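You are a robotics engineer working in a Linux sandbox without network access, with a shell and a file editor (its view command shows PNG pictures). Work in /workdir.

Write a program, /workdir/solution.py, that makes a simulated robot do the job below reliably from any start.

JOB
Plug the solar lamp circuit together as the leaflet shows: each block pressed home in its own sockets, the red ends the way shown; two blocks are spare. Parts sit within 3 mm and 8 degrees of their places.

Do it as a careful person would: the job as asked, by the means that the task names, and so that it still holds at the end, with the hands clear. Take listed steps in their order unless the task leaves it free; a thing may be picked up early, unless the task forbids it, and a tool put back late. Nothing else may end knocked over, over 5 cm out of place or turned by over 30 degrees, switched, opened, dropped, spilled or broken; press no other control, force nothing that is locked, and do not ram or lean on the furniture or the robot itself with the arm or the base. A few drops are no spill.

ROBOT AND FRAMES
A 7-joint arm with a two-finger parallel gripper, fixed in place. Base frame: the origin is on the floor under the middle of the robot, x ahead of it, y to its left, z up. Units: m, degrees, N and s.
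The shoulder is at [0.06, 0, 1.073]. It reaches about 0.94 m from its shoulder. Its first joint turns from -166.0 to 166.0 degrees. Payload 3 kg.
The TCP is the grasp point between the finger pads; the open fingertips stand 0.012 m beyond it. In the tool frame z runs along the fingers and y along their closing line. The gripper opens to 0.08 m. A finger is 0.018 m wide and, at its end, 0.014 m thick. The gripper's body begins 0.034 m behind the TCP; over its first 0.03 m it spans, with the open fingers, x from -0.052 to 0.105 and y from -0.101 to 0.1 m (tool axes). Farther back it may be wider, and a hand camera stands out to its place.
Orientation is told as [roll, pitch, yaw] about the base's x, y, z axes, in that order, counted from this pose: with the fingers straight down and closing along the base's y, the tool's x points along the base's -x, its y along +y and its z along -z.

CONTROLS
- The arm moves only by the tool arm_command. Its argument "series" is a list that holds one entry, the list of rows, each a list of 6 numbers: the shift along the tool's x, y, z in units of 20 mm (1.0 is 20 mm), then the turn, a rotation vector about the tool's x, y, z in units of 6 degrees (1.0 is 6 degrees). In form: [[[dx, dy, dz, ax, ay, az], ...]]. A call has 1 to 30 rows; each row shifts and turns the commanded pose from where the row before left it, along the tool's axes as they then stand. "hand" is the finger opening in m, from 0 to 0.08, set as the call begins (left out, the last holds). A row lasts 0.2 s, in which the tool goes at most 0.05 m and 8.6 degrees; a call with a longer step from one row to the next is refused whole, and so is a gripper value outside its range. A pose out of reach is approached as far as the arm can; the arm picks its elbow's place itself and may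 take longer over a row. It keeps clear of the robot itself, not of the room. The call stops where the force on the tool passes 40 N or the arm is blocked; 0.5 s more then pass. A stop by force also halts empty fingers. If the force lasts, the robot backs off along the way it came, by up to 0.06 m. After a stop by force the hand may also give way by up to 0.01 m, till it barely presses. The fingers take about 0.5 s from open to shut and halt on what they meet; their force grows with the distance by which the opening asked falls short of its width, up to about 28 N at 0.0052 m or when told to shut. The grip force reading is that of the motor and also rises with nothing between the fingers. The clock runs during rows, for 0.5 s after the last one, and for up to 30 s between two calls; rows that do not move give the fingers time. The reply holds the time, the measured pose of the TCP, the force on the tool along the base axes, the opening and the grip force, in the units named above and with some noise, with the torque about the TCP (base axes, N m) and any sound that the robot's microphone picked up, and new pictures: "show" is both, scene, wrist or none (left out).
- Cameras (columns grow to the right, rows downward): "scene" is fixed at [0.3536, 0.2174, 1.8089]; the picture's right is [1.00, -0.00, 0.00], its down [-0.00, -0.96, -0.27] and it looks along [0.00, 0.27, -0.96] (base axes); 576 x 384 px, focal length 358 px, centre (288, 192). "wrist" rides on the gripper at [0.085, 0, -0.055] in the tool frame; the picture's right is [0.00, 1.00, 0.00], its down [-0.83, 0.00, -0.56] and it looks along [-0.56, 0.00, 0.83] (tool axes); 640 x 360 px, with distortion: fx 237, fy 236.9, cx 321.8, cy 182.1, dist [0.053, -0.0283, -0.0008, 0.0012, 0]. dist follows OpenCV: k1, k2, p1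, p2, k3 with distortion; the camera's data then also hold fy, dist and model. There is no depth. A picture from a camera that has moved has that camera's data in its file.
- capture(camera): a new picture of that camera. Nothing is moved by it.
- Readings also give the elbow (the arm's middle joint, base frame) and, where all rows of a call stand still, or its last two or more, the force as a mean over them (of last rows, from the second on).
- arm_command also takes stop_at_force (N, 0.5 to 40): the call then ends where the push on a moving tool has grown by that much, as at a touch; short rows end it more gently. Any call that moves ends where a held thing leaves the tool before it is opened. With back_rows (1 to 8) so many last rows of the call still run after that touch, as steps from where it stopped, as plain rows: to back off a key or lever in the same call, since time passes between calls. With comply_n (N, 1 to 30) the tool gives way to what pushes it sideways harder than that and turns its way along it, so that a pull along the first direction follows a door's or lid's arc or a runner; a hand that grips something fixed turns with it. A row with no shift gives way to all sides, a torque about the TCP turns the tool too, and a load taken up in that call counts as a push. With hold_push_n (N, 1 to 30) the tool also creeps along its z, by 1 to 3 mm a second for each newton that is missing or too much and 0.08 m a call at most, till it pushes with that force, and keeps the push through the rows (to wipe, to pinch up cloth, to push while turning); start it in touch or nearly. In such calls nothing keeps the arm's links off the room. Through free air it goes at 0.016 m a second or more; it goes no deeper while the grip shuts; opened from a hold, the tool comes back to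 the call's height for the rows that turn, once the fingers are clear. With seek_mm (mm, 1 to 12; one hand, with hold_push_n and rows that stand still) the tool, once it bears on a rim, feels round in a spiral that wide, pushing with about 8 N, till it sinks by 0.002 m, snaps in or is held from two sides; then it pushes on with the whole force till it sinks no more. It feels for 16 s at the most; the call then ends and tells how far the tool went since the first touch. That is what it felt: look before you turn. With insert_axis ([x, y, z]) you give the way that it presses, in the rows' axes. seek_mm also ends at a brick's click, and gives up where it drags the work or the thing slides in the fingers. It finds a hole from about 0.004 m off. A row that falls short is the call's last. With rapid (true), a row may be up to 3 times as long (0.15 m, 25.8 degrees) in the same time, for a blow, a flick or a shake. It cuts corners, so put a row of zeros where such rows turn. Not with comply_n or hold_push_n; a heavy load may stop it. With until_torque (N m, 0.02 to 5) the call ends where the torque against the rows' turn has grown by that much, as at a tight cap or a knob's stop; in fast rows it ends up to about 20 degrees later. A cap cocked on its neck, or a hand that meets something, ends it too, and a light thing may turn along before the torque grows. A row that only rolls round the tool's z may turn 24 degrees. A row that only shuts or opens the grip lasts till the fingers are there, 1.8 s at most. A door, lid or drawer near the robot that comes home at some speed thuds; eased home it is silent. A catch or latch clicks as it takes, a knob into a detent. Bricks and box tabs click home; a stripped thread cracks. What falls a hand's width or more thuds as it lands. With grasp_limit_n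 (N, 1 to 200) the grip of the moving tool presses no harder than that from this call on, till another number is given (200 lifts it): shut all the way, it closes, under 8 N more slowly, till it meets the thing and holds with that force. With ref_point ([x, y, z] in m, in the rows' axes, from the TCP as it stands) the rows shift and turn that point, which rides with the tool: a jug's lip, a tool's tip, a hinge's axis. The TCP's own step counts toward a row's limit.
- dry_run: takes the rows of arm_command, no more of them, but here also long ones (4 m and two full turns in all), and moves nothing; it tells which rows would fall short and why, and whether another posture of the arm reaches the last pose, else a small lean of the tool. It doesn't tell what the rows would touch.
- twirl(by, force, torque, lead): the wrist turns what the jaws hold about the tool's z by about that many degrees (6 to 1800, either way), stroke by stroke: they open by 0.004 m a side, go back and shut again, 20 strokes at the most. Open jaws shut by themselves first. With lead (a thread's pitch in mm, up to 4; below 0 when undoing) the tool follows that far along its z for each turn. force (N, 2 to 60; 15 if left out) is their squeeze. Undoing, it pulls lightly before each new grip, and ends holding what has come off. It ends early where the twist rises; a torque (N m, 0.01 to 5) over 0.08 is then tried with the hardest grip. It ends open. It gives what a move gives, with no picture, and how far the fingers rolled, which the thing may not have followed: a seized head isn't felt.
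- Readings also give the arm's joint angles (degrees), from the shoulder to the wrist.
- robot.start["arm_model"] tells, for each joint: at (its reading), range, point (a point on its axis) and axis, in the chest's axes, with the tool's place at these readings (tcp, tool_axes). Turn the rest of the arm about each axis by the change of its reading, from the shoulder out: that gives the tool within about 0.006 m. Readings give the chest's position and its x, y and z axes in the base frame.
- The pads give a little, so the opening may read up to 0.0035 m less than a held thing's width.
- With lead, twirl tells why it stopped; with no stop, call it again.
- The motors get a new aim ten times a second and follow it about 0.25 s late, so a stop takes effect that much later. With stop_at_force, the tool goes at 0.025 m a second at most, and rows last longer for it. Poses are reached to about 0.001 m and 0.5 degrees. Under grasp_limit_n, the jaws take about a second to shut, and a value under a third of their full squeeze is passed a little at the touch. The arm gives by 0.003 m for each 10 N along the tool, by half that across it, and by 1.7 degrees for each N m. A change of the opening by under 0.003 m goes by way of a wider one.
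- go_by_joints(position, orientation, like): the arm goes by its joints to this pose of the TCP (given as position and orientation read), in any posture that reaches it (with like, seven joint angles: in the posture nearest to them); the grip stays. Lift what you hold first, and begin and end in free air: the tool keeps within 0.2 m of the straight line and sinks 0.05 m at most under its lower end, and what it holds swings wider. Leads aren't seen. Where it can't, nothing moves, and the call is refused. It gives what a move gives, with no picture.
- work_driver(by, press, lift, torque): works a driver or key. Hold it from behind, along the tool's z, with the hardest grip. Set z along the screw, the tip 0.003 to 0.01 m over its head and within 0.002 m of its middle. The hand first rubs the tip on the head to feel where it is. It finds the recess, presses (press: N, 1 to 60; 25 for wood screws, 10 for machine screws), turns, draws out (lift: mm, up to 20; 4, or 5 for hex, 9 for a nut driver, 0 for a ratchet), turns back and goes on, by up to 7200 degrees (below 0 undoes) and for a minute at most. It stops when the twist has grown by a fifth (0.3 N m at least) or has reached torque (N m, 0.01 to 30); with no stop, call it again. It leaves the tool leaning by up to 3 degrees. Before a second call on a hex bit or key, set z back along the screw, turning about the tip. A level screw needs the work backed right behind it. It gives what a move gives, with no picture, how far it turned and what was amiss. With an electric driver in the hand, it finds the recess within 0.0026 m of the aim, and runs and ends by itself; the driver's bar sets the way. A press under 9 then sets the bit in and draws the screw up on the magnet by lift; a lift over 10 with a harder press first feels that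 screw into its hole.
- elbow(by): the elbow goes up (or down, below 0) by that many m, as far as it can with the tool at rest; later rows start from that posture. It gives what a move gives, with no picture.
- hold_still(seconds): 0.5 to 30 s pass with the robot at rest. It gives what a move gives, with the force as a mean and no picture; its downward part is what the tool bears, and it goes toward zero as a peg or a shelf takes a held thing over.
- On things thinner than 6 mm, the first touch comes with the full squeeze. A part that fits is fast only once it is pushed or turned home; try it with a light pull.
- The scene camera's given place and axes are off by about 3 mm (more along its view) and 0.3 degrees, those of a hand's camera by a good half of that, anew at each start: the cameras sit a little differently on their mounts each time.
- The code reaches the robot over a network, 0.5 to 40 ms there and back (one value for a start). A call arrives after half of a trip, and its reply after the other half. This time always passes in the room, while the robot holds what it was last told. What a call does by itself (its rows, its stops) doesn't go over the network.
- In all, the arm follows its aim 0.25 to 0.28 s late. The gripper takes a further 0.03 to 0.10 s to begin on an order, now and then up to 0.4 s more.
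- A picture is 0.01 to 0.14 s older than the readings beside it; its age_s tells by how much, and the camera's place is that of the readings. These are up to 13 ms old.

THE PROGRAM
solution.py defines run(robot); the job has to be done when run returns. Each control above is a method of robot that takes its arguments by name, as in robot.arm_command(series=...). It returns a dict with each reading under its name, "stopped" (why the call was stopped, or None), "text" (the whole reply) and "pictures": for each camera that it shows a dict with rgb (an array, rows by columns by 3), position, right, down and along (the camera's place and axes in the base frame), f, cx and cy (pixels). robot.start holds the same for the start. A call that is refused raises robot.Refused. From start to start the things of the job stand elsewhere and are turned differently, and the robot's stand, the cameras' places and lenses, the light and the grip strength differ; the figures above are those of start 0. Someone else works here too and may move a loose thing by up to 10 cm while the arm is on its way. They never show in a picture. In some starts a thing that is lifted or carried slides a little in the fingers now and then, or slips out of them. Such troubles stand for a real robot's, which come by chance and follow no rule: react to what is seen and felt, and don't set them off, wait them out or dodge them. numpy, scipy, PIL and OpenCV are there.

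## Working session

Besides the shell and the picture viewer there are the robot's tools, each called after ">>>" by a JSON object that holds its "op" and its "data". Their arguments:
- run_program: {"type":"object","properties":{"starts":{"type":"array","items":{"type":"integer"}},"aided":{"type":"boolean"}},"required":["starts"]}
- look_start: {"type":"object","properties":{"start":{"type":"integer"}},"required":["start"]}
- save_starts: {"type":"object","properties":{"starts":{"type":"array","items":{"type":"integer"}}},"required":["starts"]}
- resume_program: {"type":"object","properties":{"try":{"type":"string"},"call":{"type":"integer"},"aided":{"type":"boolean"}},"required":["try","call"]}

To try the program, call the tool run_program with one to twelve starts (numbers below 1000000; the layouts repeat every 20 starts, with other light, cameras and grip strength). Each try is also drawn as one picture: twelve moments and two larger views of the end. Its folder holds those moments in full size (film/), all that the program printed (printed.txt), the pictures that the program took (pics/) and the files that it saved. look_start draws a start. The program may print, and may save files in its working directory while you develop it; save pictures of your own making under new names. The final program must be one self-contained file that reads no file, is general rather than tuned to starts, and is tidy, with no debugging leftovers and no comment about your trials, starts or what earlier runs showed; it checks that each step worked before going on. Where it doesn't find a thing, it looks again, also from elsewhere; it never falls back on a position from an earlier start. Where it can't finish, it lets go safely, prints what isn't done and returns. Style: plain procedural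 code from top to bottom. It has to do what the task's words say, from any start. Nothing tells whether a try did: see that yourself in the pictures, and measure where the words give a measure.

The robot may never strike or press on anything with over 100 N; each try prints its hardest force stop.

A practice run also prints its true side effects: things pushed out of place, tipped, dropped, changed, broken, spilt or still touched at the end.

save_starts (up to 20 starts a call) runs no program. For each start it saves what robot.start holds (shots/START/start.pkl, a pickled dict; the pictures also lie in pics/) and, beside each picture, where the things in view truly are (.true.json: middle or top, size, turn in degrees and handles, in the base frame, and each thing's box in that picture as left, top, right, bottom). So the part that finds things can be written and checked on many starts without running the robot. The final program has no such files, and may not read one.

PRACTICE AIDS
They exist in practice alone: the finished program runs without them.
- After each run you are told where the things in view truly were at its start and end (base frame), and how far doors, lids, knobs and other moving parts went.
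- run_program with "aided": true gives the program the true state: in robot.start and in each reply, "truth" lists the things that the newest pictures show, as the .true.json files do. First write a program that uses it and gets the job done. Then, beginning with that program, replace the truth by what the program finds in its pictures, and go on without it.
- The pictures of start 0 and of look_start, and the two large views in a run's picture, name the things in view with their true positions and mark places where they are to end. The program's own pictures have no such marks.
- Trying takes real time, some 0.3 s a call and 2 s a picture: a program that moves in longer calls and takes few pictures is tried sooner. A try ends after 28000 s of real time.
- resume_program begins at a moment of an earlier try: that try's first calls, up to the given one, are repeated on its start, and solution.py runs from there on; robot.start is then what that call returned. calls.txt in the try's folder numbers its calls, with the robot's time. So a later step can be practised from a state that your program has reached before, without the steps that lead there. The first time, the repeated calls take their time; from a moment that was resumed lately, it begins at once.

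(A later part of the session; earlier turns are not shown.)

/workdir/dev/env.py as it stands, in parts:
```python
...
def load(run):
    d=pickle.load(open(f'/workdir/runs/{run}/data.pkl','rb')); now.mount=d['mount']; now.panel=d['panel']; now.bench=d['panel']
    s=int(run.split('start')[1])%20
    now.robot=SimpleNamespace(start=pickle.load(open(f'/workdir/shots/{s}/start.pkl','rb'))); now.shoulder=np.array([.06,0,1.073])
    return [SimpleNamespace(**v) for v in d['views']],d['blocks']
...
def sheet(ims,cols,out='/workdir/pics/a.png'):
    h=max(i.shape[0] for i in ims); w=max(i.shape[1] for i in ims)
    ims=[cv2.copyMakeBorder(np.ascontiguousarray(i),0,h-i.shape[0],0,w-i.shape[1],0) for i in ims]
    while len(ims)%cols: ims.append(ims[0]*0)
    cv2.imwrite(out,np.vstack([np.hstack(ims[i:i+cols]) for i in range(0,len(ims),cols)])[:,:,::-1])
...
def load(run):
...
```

View /workdir/pics/a.png

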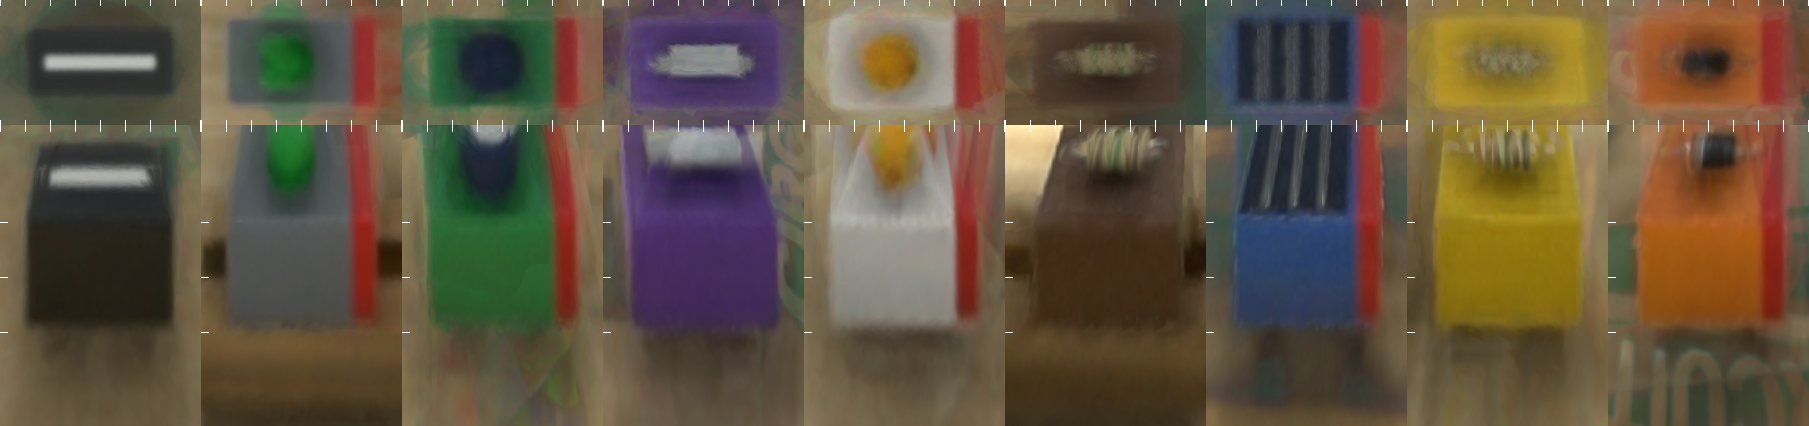

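```bash
cd /workdir && ls -la . dev runs && cat dev/a_base.py
```

```text
.:
total 76
drwxr-xr-x  7 agent agent  4096 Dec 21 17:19 .
drwxr-xr-x 22 root  root   4096 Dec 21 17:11 ..
drwxr-xr-x  2 agent agent  4096 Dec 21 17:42 dev
drwxr-xr-x  2 agent agent  4096 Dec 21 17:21 pics
drwxr-xr-x 15 agent agent  4096 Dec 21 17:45 runs
drwxr-xr-x 22 agent agent  4096 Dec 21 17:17 shots
-rw-r--r--  1 agent agent 18494 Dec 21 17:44 solution.py
drwxr-xr-x  3 agent agent  4096 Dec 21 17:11 start0
-rw-r--r--  1 agent agent 26294 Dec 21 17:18 truths.txt

dev:
total 64
drwxr-xr-x 2 agent agent 4096 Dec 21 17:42 .
drwxr-xr-x 7 agent agent 4096 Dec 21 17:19 ..
-rw-r--r-- 1 agent agent 5629 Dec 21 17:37 a_base.py
-rw-r--r-- 1 agent agent 8262 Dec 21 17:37 b_cam.py
-rw-r--r-- 1 agent agent 1702 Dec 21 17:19 base.py
-rw-r--r-- 1 agent agent  910 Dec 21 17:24 cam.py
-rw-r--r-- 1 agent agent 4603 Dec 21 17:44 collect.py
-rw-r--r-- 1 agent agent 2714 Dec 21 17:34 core0.py
-rw-r--r-- 1 agent agent 2201 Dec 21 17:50 env.py
-rw-r--r-- 1 agent agent 1639 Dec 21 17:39 lay.py
-rw-r--r-- 1 agent agent  692 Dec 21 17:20 mont.py
-rw-r--r-- 1 agent agent 1143 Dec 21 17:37 t_panel.py

runs:
total 60
drwxr-xr-x 15 agent agent 4096 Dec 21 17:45 .
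drwxr-xr-x  7 agent agent 4096 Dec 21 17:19 ..
drwxr-xr-x  3 agent agent 4096 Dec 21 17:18 002_start1
drwxr-xr-x  4 agent agent 4096 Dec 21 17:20 003_start5
drwxr-xr-x  4 agent agent 4096 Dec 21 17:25 004_start0
drwxr-xr-x  4 agent agent 4096 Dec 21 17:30 005_start5
drwxr-xr-x  4 agent agent 4096 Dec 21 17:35 006_start5
drwxr-xr-x  4 agent agent 4096 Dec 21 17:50 007_start5
drwxr-xr-x  4 agent agent 4096 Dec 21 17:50 007_start6
drwxr-xr-x  4 agent agent 4096 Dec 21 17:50 008_start1
drwxr-xr-x  4 agent agent 4096 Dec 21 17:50 008_start11
drwxr-xr-x  4 agent agent 4096 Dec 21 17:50 008_start2
drwxr-xr-x  4 agent agent 4096 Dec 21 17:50 008_start3
drwxr-xr-x  4 agent agent 4096 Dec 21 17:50 008_start4
drwxr-xr-x  4 agent agent 4096 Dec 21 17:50 008_start9
import itertools
from types import SimpleNamespace

import cv2
import numpy as np
from scipy.optimize import least_squares
from scipy.spatial.transform import Rotation

# Lengths are in m and angles in degrees. A pose is a pair (position, rotation matrix).
MM = 0.001
X, Y, Z = np.eye(3)
FINGERS_DOWN = np.diag([-1.0, 1.0, -1.0])

# The panel's frame lies in its top face: x to the right, y away from the yellow stripe.
PANEL_HALF = np.array([118, 84]) * MM
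PIN_X = 9.5 * MM
SLOTS = [(x * MM, y * MM, 0) for x in (-60, 0, 60) for y in (-60, 0, 60)]
SLOTS += [(x * MM, y * MM, 90) for x in (-90, -30, 30, 90) for y in (-30, 30)]
SOCKETS = np.array([[x + s * PIN_X * (a == 0), y + s * PIN_X * (a == 90), 0] for x, y, a in SLOTS for s in (-1, 1)])
BOARD_Z, TABLE_Z = -22 * MM, -31 * MM

CAMERA_AT = np.array([85, 0, -55]) * MM
CAMERA_ALONG = np.array([-0.5615, 0, 0.8275])
CAMERA_DIP = 55.84

# What is known in this run.
now = SimpleNamespace()


# ---------------------------------------------------------------- geometry

def turn(axis, degrees):
    return Rotation.from_rotvec(np.multiply.outer(degrees, axis), degrees=True).as_matrix()


def angle_between(a, b):
    return np.degrees(Rotation.from_matrix(np.swapaxes(a, -1, -2) @ b).magnitude())


def heading(v):
    return np.degrees(np.arctan2(v[..., 1], v[..., 0]))


def place(pose, points):
    return np.asarray(points) @ np.swapaxes(pose[1], -1, -2) + pose[0][..., None, :] if pose[0].ndim > 1 \
        else np.asarray(points) @ pose[1].T + pose[0]


def local(pose, points):
    return (np.asarray(points) - pose[0]) @ pose[1]


def join(a, b):
    return a[0] + (a[1] @ b[0][..., None])[..., 0], a[1] @ b[1]


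def inverse(pose):
    back = np.swapaxes(pose[1], -1, -2)
    return -(back @ pose[0][..., None])[..., 0], back


def raised(pose, by):
    return pose[0] + Z * by, pose[1]


def corners(low, high):
    return np.array(list(itertools.product(*zip(low, high))))


# ---------------------------------------------------------------- the arm

def forward(joints):
    """Joint points, joint axes and tool pose for each row of joint angles."""
    model = now.robot.start["arm_model"]
    chest = np.array(now.robot.start["chest position"])
    shift, rot = np.zeros((len(joints), 3)), np.tile(np.eye(3), (len(joints), 1, 1))
    points, axes = [], []
    for k in range(7):
        point, axis = np.array(model["point"][k]) + chest, np.array(model["axis"][k])
        points.append(shift + rot @ point)
        axes.append(rot @ axis)
        rot = rot @ turn(axis / np.linalg.norm(axis), joints[:, k] - model["at"][k])
        shift = points[-1] - rot @ point
    tool = shift + rot @ (np.array(model["tcp"]) + chest), rot @ np.array(model["tool_axes"]).T
    return np.stack(points, 1), np.stack(axes, 1), tool


def lean_and_spin(pose):
    """A tool orientation as a lean from the vertical and a spin within the last joint's range."""
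    p, rot = pose
    axis = np.cross(-Z, rot[..., 2])
    sine = np.linalg.norm(axis, axis=-1, keepdims=True)
    lean = axis / np.maximum(sine, 1e-9) * np.arctan2(sine, -rot[..., 2:, 2])
    level = Rotation.from_rotvec(-lean).as_matrix() @ rot @ FINGERS_DOWN
    middle = heading(p - now.shoulder) + 45
    return lean, middle + (heading(level[..., 0]) - middle + 180) % 360 - 180


def reach(poses):
    """For each tool pose: the degrees left to the nearest joint limit (below 0: out of reach), and the joints' points."""
    p, rot = poses
    limits = np.array(now.robot.start["arm_model"]["range"])
    limits[2], limits[3, 0] = (-45, 45), 28
    bearing = heading(p - now.shoulder)
    joints = np.tile([0.0, 35, 0, 105, 0, 40, 0], (len(p), 1))
    joints[:, 0], joints[:, 6] = bearing, bearing - lean_and_spin(poses)[1]
    for step in range(30):
        points, axes, tool = forward(joints)
        miss = np.hstack([p - tool[0], 0.3 * Rotation.from_matrix(rot @ tool[1].transpose(0, 2, 1)).as_rotvec()])
        jac = np.concatenate([np.cross(axes, tool[0][:, None] - points), 0.3 * axes], 2) * [[1], [1], [0.4], [1], [1], [1], [1]]
        normal = jac.transpose(0, 2, 1) @ jac + np.eye(6) * (2e-3 if step < 10 else 1e-4)
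        change = np.degrees(jac @ np.linalg.solve(normal, miss[..., None]))[..., 0] * [1, 1, 0.4, 1, 1, 1, 1]
        change /= np.maximum(1, np.abs(change).max(1, keepdims=True) / 20)
        joints = np.clip(joints + change, limits[:, 0], limits[:, 1])
    spare = np.minimum(joints - limits[:, 0], limits[:, 1] - joints).min(1)
    return np.where(np.linalg.norm(miss, axis=1) < 2 * MM, spare, -1), points


def line(a, b, step=0.045, degrees=8.0):
    """Poses from a (left out) to b, in steps that a row allows."""
    (lean_a, spin_a), (lean_b, spin_b) = lean_and_spin(a), lean_and_spin(b)
    sweep = 1.15 * np.hypot(spin_b - spin_a, np.degrees(np.linalg.norm(lean_b - lean_a)))
    count = int(max(1, np.ceil(np.linalg.norm(b[0] - a[0]) / step), np.ceil(sweep / degrees)))
    return [(a[0] + (b[0] - a[0]) * t,
             Rotation.from_rotvec(lean_a + (lean_b - lean_a) * t).as_matrix()
             @ turn(Z, spin_a + (spin_b - spin_a) * t) @ FINGERS_DOWN) for t in np.arange(1, count + 1) / count]


def rows_for(start, way):
    rows = []
    for pose in way:
        shift, rot = join(inverse(start), pose)
        rows.append([float(v) for v in (*shift / 0.02, *Rotation.from_matrix(rot).as_rotvec(degrees=True) / 6)])
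        start = pose
    return rows


def tool_pose(reply=None):
    reply = reply or now.reply
    rot = Rotation.from_euler("xyz", reply["orientation"], degrees=True).as_matrix()
    return np.array(reply["position"], float), rot @ FINGERS_DOWN
```

```bash
cd /workdir && cat dev/b_cam.py dev/collect.py dev/env.py dev/lay.py
```

```text
# ---------------------------------------------------------------- pictures

def make_view(reply, camera="wrist"):
    data = reply["pictures"][camera]
    return SimpleNamespace(
        rgb=np.ascontiguousarray(data["rgb"]), tool=tool_pose(reply), opening=reply["gripper_width"],
        given=(np.array(data["position"], float), np.array([data["right"], data["down"], data["along"]], float).T),
        focal=np.array([data["f"], data.get("fy", data["f"])]), centre=np.array([data["cx"], data["cy"]]),
        dist=data.get("dist", np.zeros(5)), on_hand=camera == "wrist")


def eye(view, mount=None):
    """The camera's pose, with the error of the hand camera's mount taken out."""
    if not view.on_hand:
        return view.given
    mount = now.mount if mount is None else mount
    return join(view.given, (mount[:3], Rotation.from_rotvec(mount[3:]).as_matrix()))


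def project(view, points, mount=None):
    """Pixels of points; those far outside the field of view land far outside the picture."""
    q = local(eye(view, mount), points)
    depth = np.maximum(q[..., 2], 1e-4)
    x, y = q[..., 0] / depth, q[..., 1] / depth
    k1, k2, p1, p2, k3 = view.dist
    r2 = np.minimum(x * x + y * y, 2.8)
    bend = 1 + r2 * (k1 + r2 * (k2 + r2 * k3))
    near = r2 < 2.8
    u = x * bend + near * (2 * p1 * x * y + p2 * (r2 + 2 * x * x))
    v = y * bend + near * (2 * p2 * x * y + p1 * (r2 + 2 * y * y))
    return np.stack([u, v], -1) * view.focal + view.centre


def sample(image, pixels, outside=0):
    flat = np.clip(pixels.reshape(-1, 2), -9, 9999).astype(np.float32)
    padded = np.vstack([flat, np.zeros((-len(flat) % 1024, 2), np.float32)]).reshape(-1, 1024, 2)
    values = cv2.remap(image, padded, None, cv2.INTER_LINEAR, borderValue=(outside,) * 4)
    return values.reshape(-1, *image.shape[2:])[:len(flat)].reshape(*pixels.shape[:-1], *image.shape[2:])


def plane_grid(half, step):
    x, y = np.meshgrid(*(np.arange(-round(h / step), round(h / step) + 1) * step for h in half))
    return np.stack([x, y, 0 * x], -1)


def finger_boxes(opening):
    """The pads and the shanks of both fingers in the tool's frame."""
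    half = opening / 2
    right = [((-9 * MM, half, -9 * MM), (9 * MM, half + 15 * MM, 12 * MM)),
             ((-10.5 * MM, half + 5 * MM, -36 * MM), (10.5 * MM, half + 27 * MM, -5 * MM))]
    return [(np.array(low) * [1, side, 1], np.array(high) * [1, side, 1]) for low, high in right for side in (1, -1)]


def blot(mask, view, points, grow=0):
    hull = cv2.convexHull(np.clip(project(view, points), -3000, 3000).round().astype(np.int32))
    cv2.fillConvexPoly(mask, hull, 0)
    if grow:
        cv2.polylines(mask, [hull], True, 0, 2 * grow)


def past_fingers(view):
    """1 where the picture is not covered by the fingers."""
    mask = np.ones(view.rgb.shape[:2], np.float32)
    for low, high in finger_boxes(view.opening) if view.on_hand else []:
        blot(mask, view, place(view.tool, corners(low, high)), 3)
    return mask


def log_grey(view):
    return np.log(view.rgb.astype(np.float32).mean(2) + 8)


# ---------------------------------------------------------------- the panel

def match_panel(view, near):
    """Finds the panel's printed grid round a point, at any turn and height; gives its pose or None."""
    step = 2 * MM
    grid = plane_grid((0.36, 0.36), step) + near
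    pixels = project(view, grid)
    flat = sample(log_grey(view), pixels)
    marks = cv2.morphologyEx(flat, cv2.MORPH_BLACKHAT, np.ones((5, 5), np.uint8))
    marks = np.minimum(marks, 0.4) * cv2.erode(sample(past_fingers(view), pixels), np.ones((7, 7), np.uint8))
    marks = cv2.GaussianBlur(marks, (0, 0), 1.2) + 0.01 * np.random.default_rng(0).random(marks.shape, np.float32)
    nodes = np.round((SOCKETS - [0.03, 0, 0]) / 0.06) * 0.06 + [0.03, 0, 0]
    best = (0.4, None)
    for scale, yaw in itertools.product(1.04 ** np.arange(-6, 7), range(0, 180, 3)):
        half = int(0.125 * scale / step)
        drawing = np.zeros((2 * half + 1,) * 2, np.uint8)
        ends = ((np.stack([SOCKETS, nodes], 1) @ turn(Z, yaw).T)[..., :2] * scale / step + half) * 16
        for socket, node in ends.round().astype(int):
            cv2.line(drawing, socket, node, 110, 1, cv2.LINE_AA, 4)
            cv2.circle(drawing, socket, 16, 255, -1, cv2.LINE_AA, 4)
        drawing = cv2.GaussianBlur(drawing.astype(np.float32), (0, 0), 1.2)
        _, score, _, (col, row) = cv2.minMaxLoc(cv2.matchTemplate(marks, drawing, cv2.TM_CCOEFF_NORMED))
        if score > best[0]:
            camera = eye(view)[0]
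            best = (score, (camera + (grid[row + half, col + half] - camera) / scale, turn(Z, yaw)))
    if best[1] is None:
        return None
    sides = [best[1], (best[1][0], best[1][1] @ turn(Z, 180))]
    stripe = [[x, -77 * MM, 0] for x in np.linspace(-0.1, 0.1, 21)]
    colours = [sample(view.rgb, project(view, place(pose, stripe))).astype(float) for pose in sides]
    return sides[int(np.argmax([np.mean((c[:, 0] - c[:, 2]) / (c[:, 0] + 8)) for c in colours]))]


def spot_sockets(view, panel, within, covers=()):
    """Numbers and pixels of the sockets that show within a distance of where the panel's pose puts them."""
    step = 0.4 * MM
    edge = 14
    grid = plane_grid((within + edge * step,) * 2, step)
    grey, free = log_grey(view), past_fingers(view)
    for points in covers:
        blot(free, view, points, 2)
    numbers, pixels = [], []
    for number, socket in enumerate(SOCKETS):
        patch = project(view, place(panel, grid + socket))
        if sample(free, patch[edge // 2:-edge // 2, edge // 2:-edge // 2]).min() < 1:
            continue
        flat = sample(grey, patch)
        dark = (cv2.GaussianBlur(flat, (0, 0), 5) - cv2.GaussianBlur(flat, (0, 0), 3))[edge:-edge, edge:-edge]
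        row, col = np.unravel_index(dark.argmax(), dark.shape)
        if dark.max() < 0.05 or not (0 < row < len(dark) - 1 and 0 < col < len(dark) - 1):
            continue
        fine = [(a - c) / (2 * (a - 2 * b + c)) for a, b, c in (dark[row, col - 1:col + 2], dark[row - 1:row + 2, col])]
        numbers.append(number)
        pixels.append(project(view, place(panel, socket + grid[row + edge, col + edge] + step * np.array([*fine, 0]))))
    return np.array(numbers, int), np.reshape(pixels, (-1, 2))


def fit_panel(views, panel, within, covers=(), with_mount=False):
    """Fits the panel's pose, and if asked its height and the camera's mount, to the sockets; None if they don't agree."""
    spots = [spot_sockets(view, panel, within, covers) for view in views]
    if sum(len(numbers) for numbers, _ in spots) < 6:
        return None

    def unpack(x):
        pose = panel[0] + [x[0], x[1], x[3] if with_mount else 0], turn(Z, np.degrees(x[2])) @ panel[1]
        return pose, x[4:] if with_mount else now.mount

    def misses(x):
        pose, mount = unpack(x)
        parts = [(project(view, place(pose, SOCKETS[numbers]), mount) - pixels).ravel()
                 for view, (numbers, pixels) in zip(views, spots)]
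        return np.concatenate(parts + [mount * 30] * with_mount)

    start = np.concatenate([np.zeros(4), now.mount]) if with_mount else np.zeros(3)
    fit = least_squares(misses, start, loss="soft_l1", f_scale=0.3, x_scale=MM)
    fit = least_squares(misses, fit.x, loss="cauchy", f_scale=0.4, x_scale=MM)
    trace("panel", len(fit.fun) // 2, np.median(np.abs(fit.fun)), fit.x * 1000)
    if np.median(np.abs(fit.fun)) > (0.6 if with_mount else 1.5):
        return None
    pose, now.mount = unpack(fit.x)
    return pose


def find_wood(view):
    """The middle of the largest patch of wood in the picture, as a direction from the camera."""
    hue, saturation, value = cv2.split(cv2.cvtColor(cv2.GaussianBlur(view.rgb, (0, 0), 1.5), cv2.COLOR_RGB2HSV))
    wood = (hue > 10) & (hue < 32) & (saturation > 50) & (saturation < 160) & (value > 60)
    wood = cv2.morphologyEx(wood.astype(np.uint8), cv2.MORPH_OPEN, np.ones((5, 5), np.uint8))
    count, _, stats, middles = cv2.connectedComponentsWithStats(wood)
    if count < 2:
        return None
    areas = stats[1:, cv2.CC_STAT_AREA]
    middle = np.average(middles[1:], 0, areas * (areas > 0.3 * areas.max()))
    return eye(view)[1] @ np.append((middle - view.centre) / view.focal, 1)
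import pickle
OUT=open('log.txt','w')
def trace(*a): print(*[np.round(x,3) if isinstance(x,(np.ndarray,float,np.floating)) else x for x in a],file=OUT,flush=True)
LOG=[]
def go(pose,show=None):
    way=line(now.aim,pose)+[pose]*2
    while way:
        part,way=way[:30],way[30:]
        kw={'show':show} if show and not way else {}
        now.reply=now.robot.arm_command(series=[rows_for(now.aim,part)],**kw); now.aim=part[-1]
        if now.reply['stopped']: print('STOP',now.reply['stopped']); now.aim=tool_pose(); return
    q=tool_pose()
    trace('err',(q[0]-pose[0])*1000,angle_between(q[1],pose[1]),now.reply['joint angles'])
    if np.linalg.norm(q[0]-pose[0])>0.005: trace('short',now.reply['text']); now.aim=q
    else: now.aim=(pose[0]+0.3*(q[0]-pose[0]),pose[1]@Rotation.from_rotvec(0.3*Rotation.from_matrix(pose[1].T@q[1]).as_rotvec()).as_matrix())
def views_of(target,dist,leans):
    out=heading(target-now.shoulder); side=turn(Z,out)@Y
    R=np.array([turn(side,-l)@turn(Z,out+s)@FINGERS_DOWN for l in leans for s in range(-105,200,15)])
    p=target-R@CAMERA_ALONG*dist-R@CAMERA_AT
    ok=reach((p,R))[0]>6
    pts=place((p,R),np.vstack([corners((-.03,-.105,-.1),(.03,.105,-.034)),corners((-.05,-.02,-.08),(.106,.02,-.045)),corners((-.01,-.06,0),(.01,.06,.012)),corners((-.07,-.07,-.25),(.07,.07,-.1))]))
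    if hasattr(now,'panel'):
        q=local(now.panel,pts)
        floor=np.where(np.abs(q[...,0])<0.36,np.clip((q[...,1]-0.14)*2,0,0.28),0)+TABLE_Z
        ok&=(q[...,2]>np.maximum(floor,0.032)).all(1)
    return p[ok],R[ok]
def shoot(pose,tag):
    if np.linalg.norm(pose[0][:2]-now.aim[0][:2])>0.15 and hasattr(now,'panel') and local(now.panel,now.aim[0])[1]>0.08:
        q=local(now.panel,now.aim[0]); q[1]=0.0; go((place(now.panel,q),now.aim[1]))
    if abs(now.reply['joint angles'][2])>25:
        now.reply=now.robot.elbow(by=0.2); trace('elbow',now.reply['text'].replace('\n',' | '))
    go(pose,'wrist'); v=make_view(now.reply); v.tag=tag; v.truth=now.reply.get('truth'); LOG.append(v); return v
def aimed(target,dist,yaw,elev):
    R=turn(Z,yaw)@turn(Y,elev-CAMERA_DIP)@FINGERS_DOWN
    return target-R@CAMERA_ALONG*dist-R@CAMERA_AT,R
def run(robot):
    now.robot=robot; now.reply=robot.start; now.aim=tool_pose(); now.mount=np.zeros(6)
    now.shoulder=np.array(robot.start['chest position'])+robot.start['arm_model']['point'][0]
    v=make_view(robot.start,'scene'); v.tag='scene'; v.truth=robot.start['truth']; LOG.append(v)
    d=find_wood(v); p=v.given[0]+d*(0.78-v.given[0][2])/d[2]
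    b=heading(p-now.shoulder)
    go((now.aim[0]*[1,1,0]+Z*1.1,now.aim[1]))
    v=shoot((now.shoulder+turn(Z,b)@[0.45,0,0],turn(Z,b)@turn(Y,10)@FINGERS_DOWN),'high')
    panel=match_panel(v,p); panel=fit_panel([v],panel,6*MM,with_mount=True); now.mount=np.zeros(6)
    now.panel=panel; yaw=heading(panel[1][:,1])
    vs=[shoot(aimed(panel[0],d,yaw+s,e),'cal') for d,s,e in ((0.2,0,75),(0.17,-60,56),(0.17,0,56),(0.17,75,56),(0.18,140,56))]
    for w in (7*MM,3*MM,2*MM): now.panel=fit_panel(vs,now.panel,w,with_mount=True)
    trace(now.panel[0]*1000,heading(now.panel[1][:,0]),now.mount*1000)
    for u,w in [(-.33,-.11),(-.12,-.11),(.12,-.11),(.33,-.11),(.33,.12),(.12,.12),(-.12,.12),(-.33,.12)]:
        t=place(now.panel,[u,w,TABLE_Z])
        for e,dist in ((75,.27),(65,.28),(56,.29),(48,.3)):
            pose=aimed(t,dist,yaw,e)
            if reach((pose[0][None],pose[1][None]))[0][0]>6: break
        shoot(pose,'survey')
    shoot(aimed(place(now.panel,[0.12,0.22,0.04]),0.26,yaw,45),'leaf')
    blocks=[]
    for v in LOG:
        for x in v.truth:
            if 'block' in x['name'] and not any(np.linalg.norm(np.subtract(x['centre'],y['centre']))<0.005 for y in blocks): blocks.append(x)
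    blocks.sort(key=lambda x:local(now.panel,x['centre'])[0])
    for x in blocks:
        t=np.array(x['centre'])
        for dist,leans in ((.16,(0,)),(.16,(-12,0,12)),(.17,(-12,0,12,24,36)),(.19,(-12,0,12,24,36)),(.22,(-12,0,12,24,36))):
            p,R=views_of(t,dist,leans)
            if len(p)>=8: break
        if not len(p): trace('no view',x); continue
        dirs=R@CAMERA_ALONG; pick=[int(np.argmin(angle_between(R,now.aim[1])))]
        for _ in range(2): pick.append(int(np.argmin((dirs@dirs[pick].T).max(1))))
        sp=lean_and_spin((p,R))[1]; pick.sort(key=lambda i:sp[i])
        if abs(sp[pick[0]]-lean_and_spin(now.aim)[1])>abs(sp[pick[-1]]-lean_and_spin(now.aim)[1]): pick.reverse()
        for i in pick: shoot((p[i],R[i]),x)
    pickle.dump(dict(views=[vars(v) for v in LOG],panel=now.panel,mount=now.mount,blocks=blocks),open('data.pkl','wb'))
import pickle,time,sys,glob,os
def trace(*a): print(*[np.round(x,3) if isinstance(x,(np.ndarray,float,np.floating)) else x for x in a])
for f in sorted(glob.glob('/workdir/dev/[a-h]_*.py')): exec(compile(open(f).read(),f,'exec'))
np.set_printoptions(suppress=True,linewidth=200)
def load(run):
    d=pickle.load(open(f'/workdir/runs/{run}/data.pkl','rb')); now.mount=d['mount']; now.panel=d['panel']; now.bench=d['panel']
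    s=int(run.split('start')[1])%20
    now.robot=SimpleNamespace(start=pickle.load(open(f'/workdir/shots/{s}/start.pkl','rb'))); now.shoulder=np.array([.06,0,1.073])
    return [SimpleNamespace(**v) for v in d['views']],d['blocks']
def crop(v,p,half=45,sc=2.5,img=None):
    c=project(v,np.array(p)); im=cv2.getRectSubPix(v.rgb if img is None else img,(2*half,2*half),tuple(map(float,c)))
    return cv2.resize(im,None,fx=sc,fy=sc,interpolation=cv2.INTER_CUBIC)[::-1,::-1]
def sheet(ims,cols,out='/workdir/pics/a.png'):
    h=max(i.shape[0] for i in ims); w=max(i.shape[1] for i in ims)
    ims=[cv2.copyMakeBorder(np.ascontiguousarray(i),0,h-i.shape[0],0,w-i.shape[1],0) for i in ims]
    while len(ims)%cols: ims.append(ims[0]*0)
    cv2.imwrite(out,np.vstack([np.hstack(ims[i:i+cols]) for i in range(0,len(ims),cols)])[:,:,::-1])
sys.path.insert(0,'/workdir/dev'); import lay
_load=load
def load(run):
    global trace
    V,B=_load(run); f=f'/workdir/runs/{run}/cal.pkl'
    if not os.path.exists(f):
        t=trace; trace=lambda *a:None
        vs=[v for v in V if v.tag in('cal','survey','high')]
        for w in (4*MM,2*MM): now.panel=fit_panel(vs,now.panel,w,with_mount=True)
        pickle.dump((now.panel,now.mount),open(f,'wb')); trace=t
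    now.panel,now.mount=pickle.load(open(f,'rb')); now.bench=now.panel
    c,y=lay.board(int(run.split('start')[1])%20); now.bias=now.panel[0]-[*c,.781]
    for b in B: b['kind']=b['name'][:-6]; b['at']=np.array(b['centre'])+now.bias
    return V,B
def runs(): return [r.split('/')[-2] for r in sorted(glob.glob('/workdir/runs/0[01]*/data.pkl'))]
def upright(b): return np.array([*b['at'][:2],b['foot_top_z'][0]+0.025+now.bias[2]]),turn(Z,b['yaw'])
def same(v,b): return isinstance(v.tag,dict) and v.tag['centre']==b['centre']
import json,numpy as np
def things(s):
    a=json.load(open(f'/workdir/shots/{s}/pics/000_scene.true.json'))['things']
    b=json.load(open(f'/workdir/shots/{s}/pics/000_wrist.true.json'))['things']
    for x in b:
        if not any(x['name']==y['name'] and np.allclose(x['centre'],y['centre'],atol=.003) for y in a): a.append(x)
    return a
def board(s):
    T=things(s); n={x['name']:x for x in T}
    def Rz(d): a=np.radians(d); return np.array([[np.cos(a),-np.sin(a)],[np.sin(a),np.cos(a)]])
    if 'socket panel' in n: x=n['socket panel']; return np.array(x['centre'][:2]),x['yaw']
    if 'spare resistor block' in n: x=n['spare resistor block']; return np.array(x['centre'][:2])-Rz(x['yaw'])@[0.344,-0.08],x['yaw']
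    if 'spare lamp block' in n: x=n['spare lamp block']; return np.array(x['centre'][:2])-Rz(x['yaw'])@[-0.289,0.04],x['yaw']
    return {3:(np.array([0.403,0.474]),-45.),18:(np.array([0.368,0.509]),-45.)}[s]
if __name__=='__main__':
  U=[]
  for s in range(20):
    c,y=board(s); a=np.radians(y); R=np.array([[np.cos(a),-np.sin(a)],[np.sin(a),np.cos(a)]])
    out=[]
    for x in things(s):
        q=R.T@(np.array(x['centre'][:2])-c)
        if 'block' in x['name'] and 'spare' not in x['name']:
            U.append([*q,np.hypot(x['centre'][0]-.06,x['centre'][1])])
            if x['tilt']>2 or U[-1][2]>.78: out.append(f"{x['name'][:4]}({q[0]:.3f},{q[1]:.3f} t{x['tilt']} h{x['foot_top_z'][1]-x['foot_top_z'][0]:.3f} r{U[-1][2]:.2f})")
        elif 'leaflet' in x['name']: out.append(f"LEAF({q[0]:.3f},{q[1]:.3f},{x['yaw']-y})")
    print(s,c.round(3),y,' '.join(out))
  U=np.array(U); print(U.min(0),U.max(0))
```

```bash
cd /workdir && python3 dev/lay.py; python3 - <<'E'
import sys; sys.path.insert(0,'dev')
exec(open('dev/env.py').read())
V,B=load('008_start9')
for b in B: print({k:v for k,v in b.items() if k not in('box','at')})
print([v.tag if isinstance(v.tag,str) else 'c' for v in V])
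sheet([v.rgb[::-1,::-1] for v in V if v.tag in('survey','leaf')],3)
E
```

```text
0 [0.403 0.615] -45.0 capa(-0.211,0.048 t0 h0.047 r0.83) link(0.343,0.095 t0 h0.036 r0.79) link(-0.161,0.025 t4 h0.037 r0.79) link(0.305,0.137 t0 h0.036 r0.82)
1 [0.403 0.545] -45.0 diod(0.136,0.141 t89 h0.027 r0.77) capa(-0.330,0.010 t0 h0.047 r0.79) link(-0.235,0.079 t0 h0.036 r0.80) link(0.268,0.140 t90 h0.030 r0.78)
2 [0.403 0.544] -45.0 sola(-0.290,0.098 t0 h0.037 r0.84) capa(-0.407,-0.021 t0 h0.047 r0.82) lamp(0.193,0.153 t90 h0.018 r0.78) link(0.413,-0.147 t90 h0.014 r0.55) link(-0.163,0.144 t90 h0.014 r0.83)
3 [0.403 0.474] -45.0 link(-0.437,-0.092 t90 h0.014 r0.72) link(-0.414,-0.065 t90 h0.014 r0.72)
4 [0.262 0.544] -45.0 diod(0.221,0.013 t90 h0.018 r0.54) resi(-0.404,-0.041 t90 h0.030 r0.81) link(0.218,0.182 t90 h0.014 r0.71)
5 [0.332 0.474] -45.0 sola(-0.238,0.207 t90 h0.018 r0.83) diod(-0.102,0.139 t90 h0.030 r0.71) resi(0.134,-0.202 t90 h0.018 r0.33) link(-0.228,0.049 t4 h0.038 r0.69) LEAF(0.091,0.264,4.0)
6 [0.332 0.473] -45.0 fuse(-0.075,0.144 t63 h0.034 r0.71) link(0.152,-0.204 t180 h0.036 r0.32)
7 [0.368 0.58 ] -45.0 sola(-0.076,0.122 t0 h0.037 r0.80) link(-0.248,0.086 t0 h0.036 r0.84)
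8 [0.52 0.2 ] -90.0 link(0.290,0.215 t90 h0.014 r0.68)
9 [0.368 0.58 ] -45.0 diod(0.215,0.049 t5 h0.043 r0.68) capa(-0.288,0.071 t0 h0.047 r0.85) link(-0.025,0.204 t180 h0.036 r0.86) link(-0.208,0.076 t0 h0.036 r0.81)
10 [0.57 0.2 ] -90.0 resi(-0.295,0.140 t90 h0.027 r0.82) link(-0.410,-0.014 t0 h0.036 r0.79)
11 [0.52 0.2 ] -90.0 sola(-0.441,-0.038 t180 h0.037 r0.77) link(0.250,0.081 t90 h0.014 r0.54)
12 [0.403 0.544] -45.0 capa(-0.429,-0.093 t90 h0.018 r0.78) link(0.141,-0.052 t90 h0.014 r0.57) link(0.330,0.201 t180 h0.036 r0.85)
13 [0.297 0.58 ] -45.0 sola(-0.340,-0.046 t90 h0.018 r0.79) capa(-0.307,-0.202 t90 h0.030 r0.67) resi(-0.136,0.179 t90 h0.018 r0.85) link(-0.120,-0.202 t90 h0.014 r0.52)
14 [0.332 0.474] -45.0 diod(0.287,0.061 t7 h0.045 r0.61) lamp(0.113,-0.208 t90 h0.018 r0.32)
15 [0.297 0.509] -45.0 fuse(0.235,-0.089 t4 h0.043 r0.44) link(-0.129,0.190 t180 h0.036 r0.79) LEAF(-0.052,0.313,11.0)
16 [0.368 0.509] -45.0 sola(0.093,0.192 t180 h0.037 r0.77) capa(-0.389,0.017 t0 h0.047 r0.80) link(-0.279,0.107 t0 h0.036 r0.80) link(0.152,-0.206 t180 h0.036 r0.37)
17 [0.403 0.544] -45.0 sola(-0.434,-0.083 t0 h0.037 r0.79) capa(-0.283,0.100 t0 h0.047 r0.84) lamp(0.315,0.156 t90 h0.030 r0.80)
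18 [0.368 0.509] -45.0 link(0.128,-0.199 t90 h0.014 r0.38)
19 [0.262 0.544] -45.0 capa(-0.251,-0.182 t98 h0.035 r0.60) lamp(0.307,-0.000 t90 h0.018 r0.53) link(-0.231,0.168 t90 h0.030 r0.84) link(-0.414,-0.047 t0 h0.036 r0.81) LEAF(0.007,0.291,-3.0)
[-0.441      -0.20788939  0.31466808] [0.41295036 0.215      0.86010988]
{'name': 'solar block', 'centre': [-0.001, 0.767, 0.769], 'size': [0.03, 0.018, 0.037], 'yaw': 40.0, 'tilt': 0, 'foot_top_z': [0.75, 0.787], 'kind': 'solar'}
{'name': 'spare lamp block', 'centre': [0.192, 0.812, 0.785], 'size': [0.03, 0.018, 0.048], 'yaw': -45.0, 'tilt': 0, 'foot_top_z': [0.761, 0.809], 'kind': 'spare lamp'}
{'name': 'capacitor block', 'centre': [0.215, 0.834, 0.782], 'size': [0.03, 0.018, 0.047], 'yaw': 129.0, 'tilt': 0, 'foot_top_z': [0.759, 0.806], 'kind': 'capacitor'}
{'name': 'link block', 'centre': [0.275, 0.781, 0.777], 'size': [0.03, 0.014, 0.036], 'yaw': -40.0, 'tilt': 0, 'foot_top_z': [0.759, 0.795], 'kind': 'link'}
{'name': 'link block', 'centre': [0.194, 0.694, 0.777], 'size': [0.03, 0.014, 0.036], 'yaw': 67.0, 'tilt': 0, 'foot_top_z': [0.759, 0.795], 'kind': 'link'}
{'name': 'resistor block', 'centre': [0.151, 0.605, 0.78], 'size': [0.03, 0.018, 0.041], 'yaw': -77.0, 'tilt': 0, 'foot_top_z': [0.759, 0.8], 'kind': 'resistor'}
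{'name': 'fuse block', 'centre': [0.238, 0.511, 0.78], 'size': [0.03, 0.018, 0.041], 'yaw': -108.0, 'tilt': 0, 'foot_top_z': [0.759, 0.8], 'kind': 'fuse'}
{'name': 'link block', 'centre': [0.495, 0.742, 0.768], 'size': [0.03, 0.014, 0.036], 'yaw': 130.0, 'tilt': 180, 'foot_top_z': [0.75, 0.786], 'kind': 'link'}
{'name': 'lamp block', 'centre': [0.534, 0.528, 0.783], 'size': [0.03, 0.018, 0.048], 'yaw': -144.0, 'tilt': 0, 'foot_top_z': [0.759, 0.807], 'kind': 'lamp'}
{'name': 'link block', 'centre': [0.373, 0.352, 0.777], 'size': [0.03, 0.014, 0.036], 'yaw': 122.0, 'tilt': 0, 'foot_top_z': [0.759, 0.795], 'kind': 'link'}
{'name': 'diode block', 'centre': [0.555, 0.463, 0.781], 'size': [0.03, 0.018, 0.041], 'yaw': -136.0, 'tilt': 5, 'foot_top_z': [0.76, 0.803], 'kind': 'diode'}
{'name': 'link block', 'centre': [0.427, 0.307, 0.777], 'size': [0.03, 0.014, 0.036], 'yaw': 27.0, 'tilt': 0, 'foot_top_z': [0.759, 0.795], 'kind': 'link'}
{'name': 'link block', 'centre': [0.487, 0.361, 0.779], 'size': [0.03, 0.014, 0.036], 'yaw': -129.0, 'tilt': 1, 'foot_top_z': [0.761, 0.797], 'kind': 'link'}
{'name': 'spare resistor block', 'centre': [0.554, 0.28, 0.782], 'size': [0.03, 0.018, 0.041], 'yaw': -45.0, 'tilt': 0, 'foot_top_z': [0.761, 0.802], 'kind': 'spare resistor'}
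['scene', 'high', 'cal', 'cal', 'cal', 'cal', 'cal', 'survey', 'survey', 'survey', 'survey', 'survey', 'survey', 'survey', 'survey', 'leaf', 'c', 'c', 'c', 'c', 'c', 'c', 'c', 'c', 'c', 'c', 'c', 'c', 'c', 'c', 'c', 'c', 'c', 'c', 'c', 'c', 'c', 'c', 'c', 'c', 'c', 'c', 'c', 'c', 'c', 'c', 'c', 'c', 'c', 'c', 'c', 'c', 'c', 'c', 'c', 'c', 'c', 'c']
```

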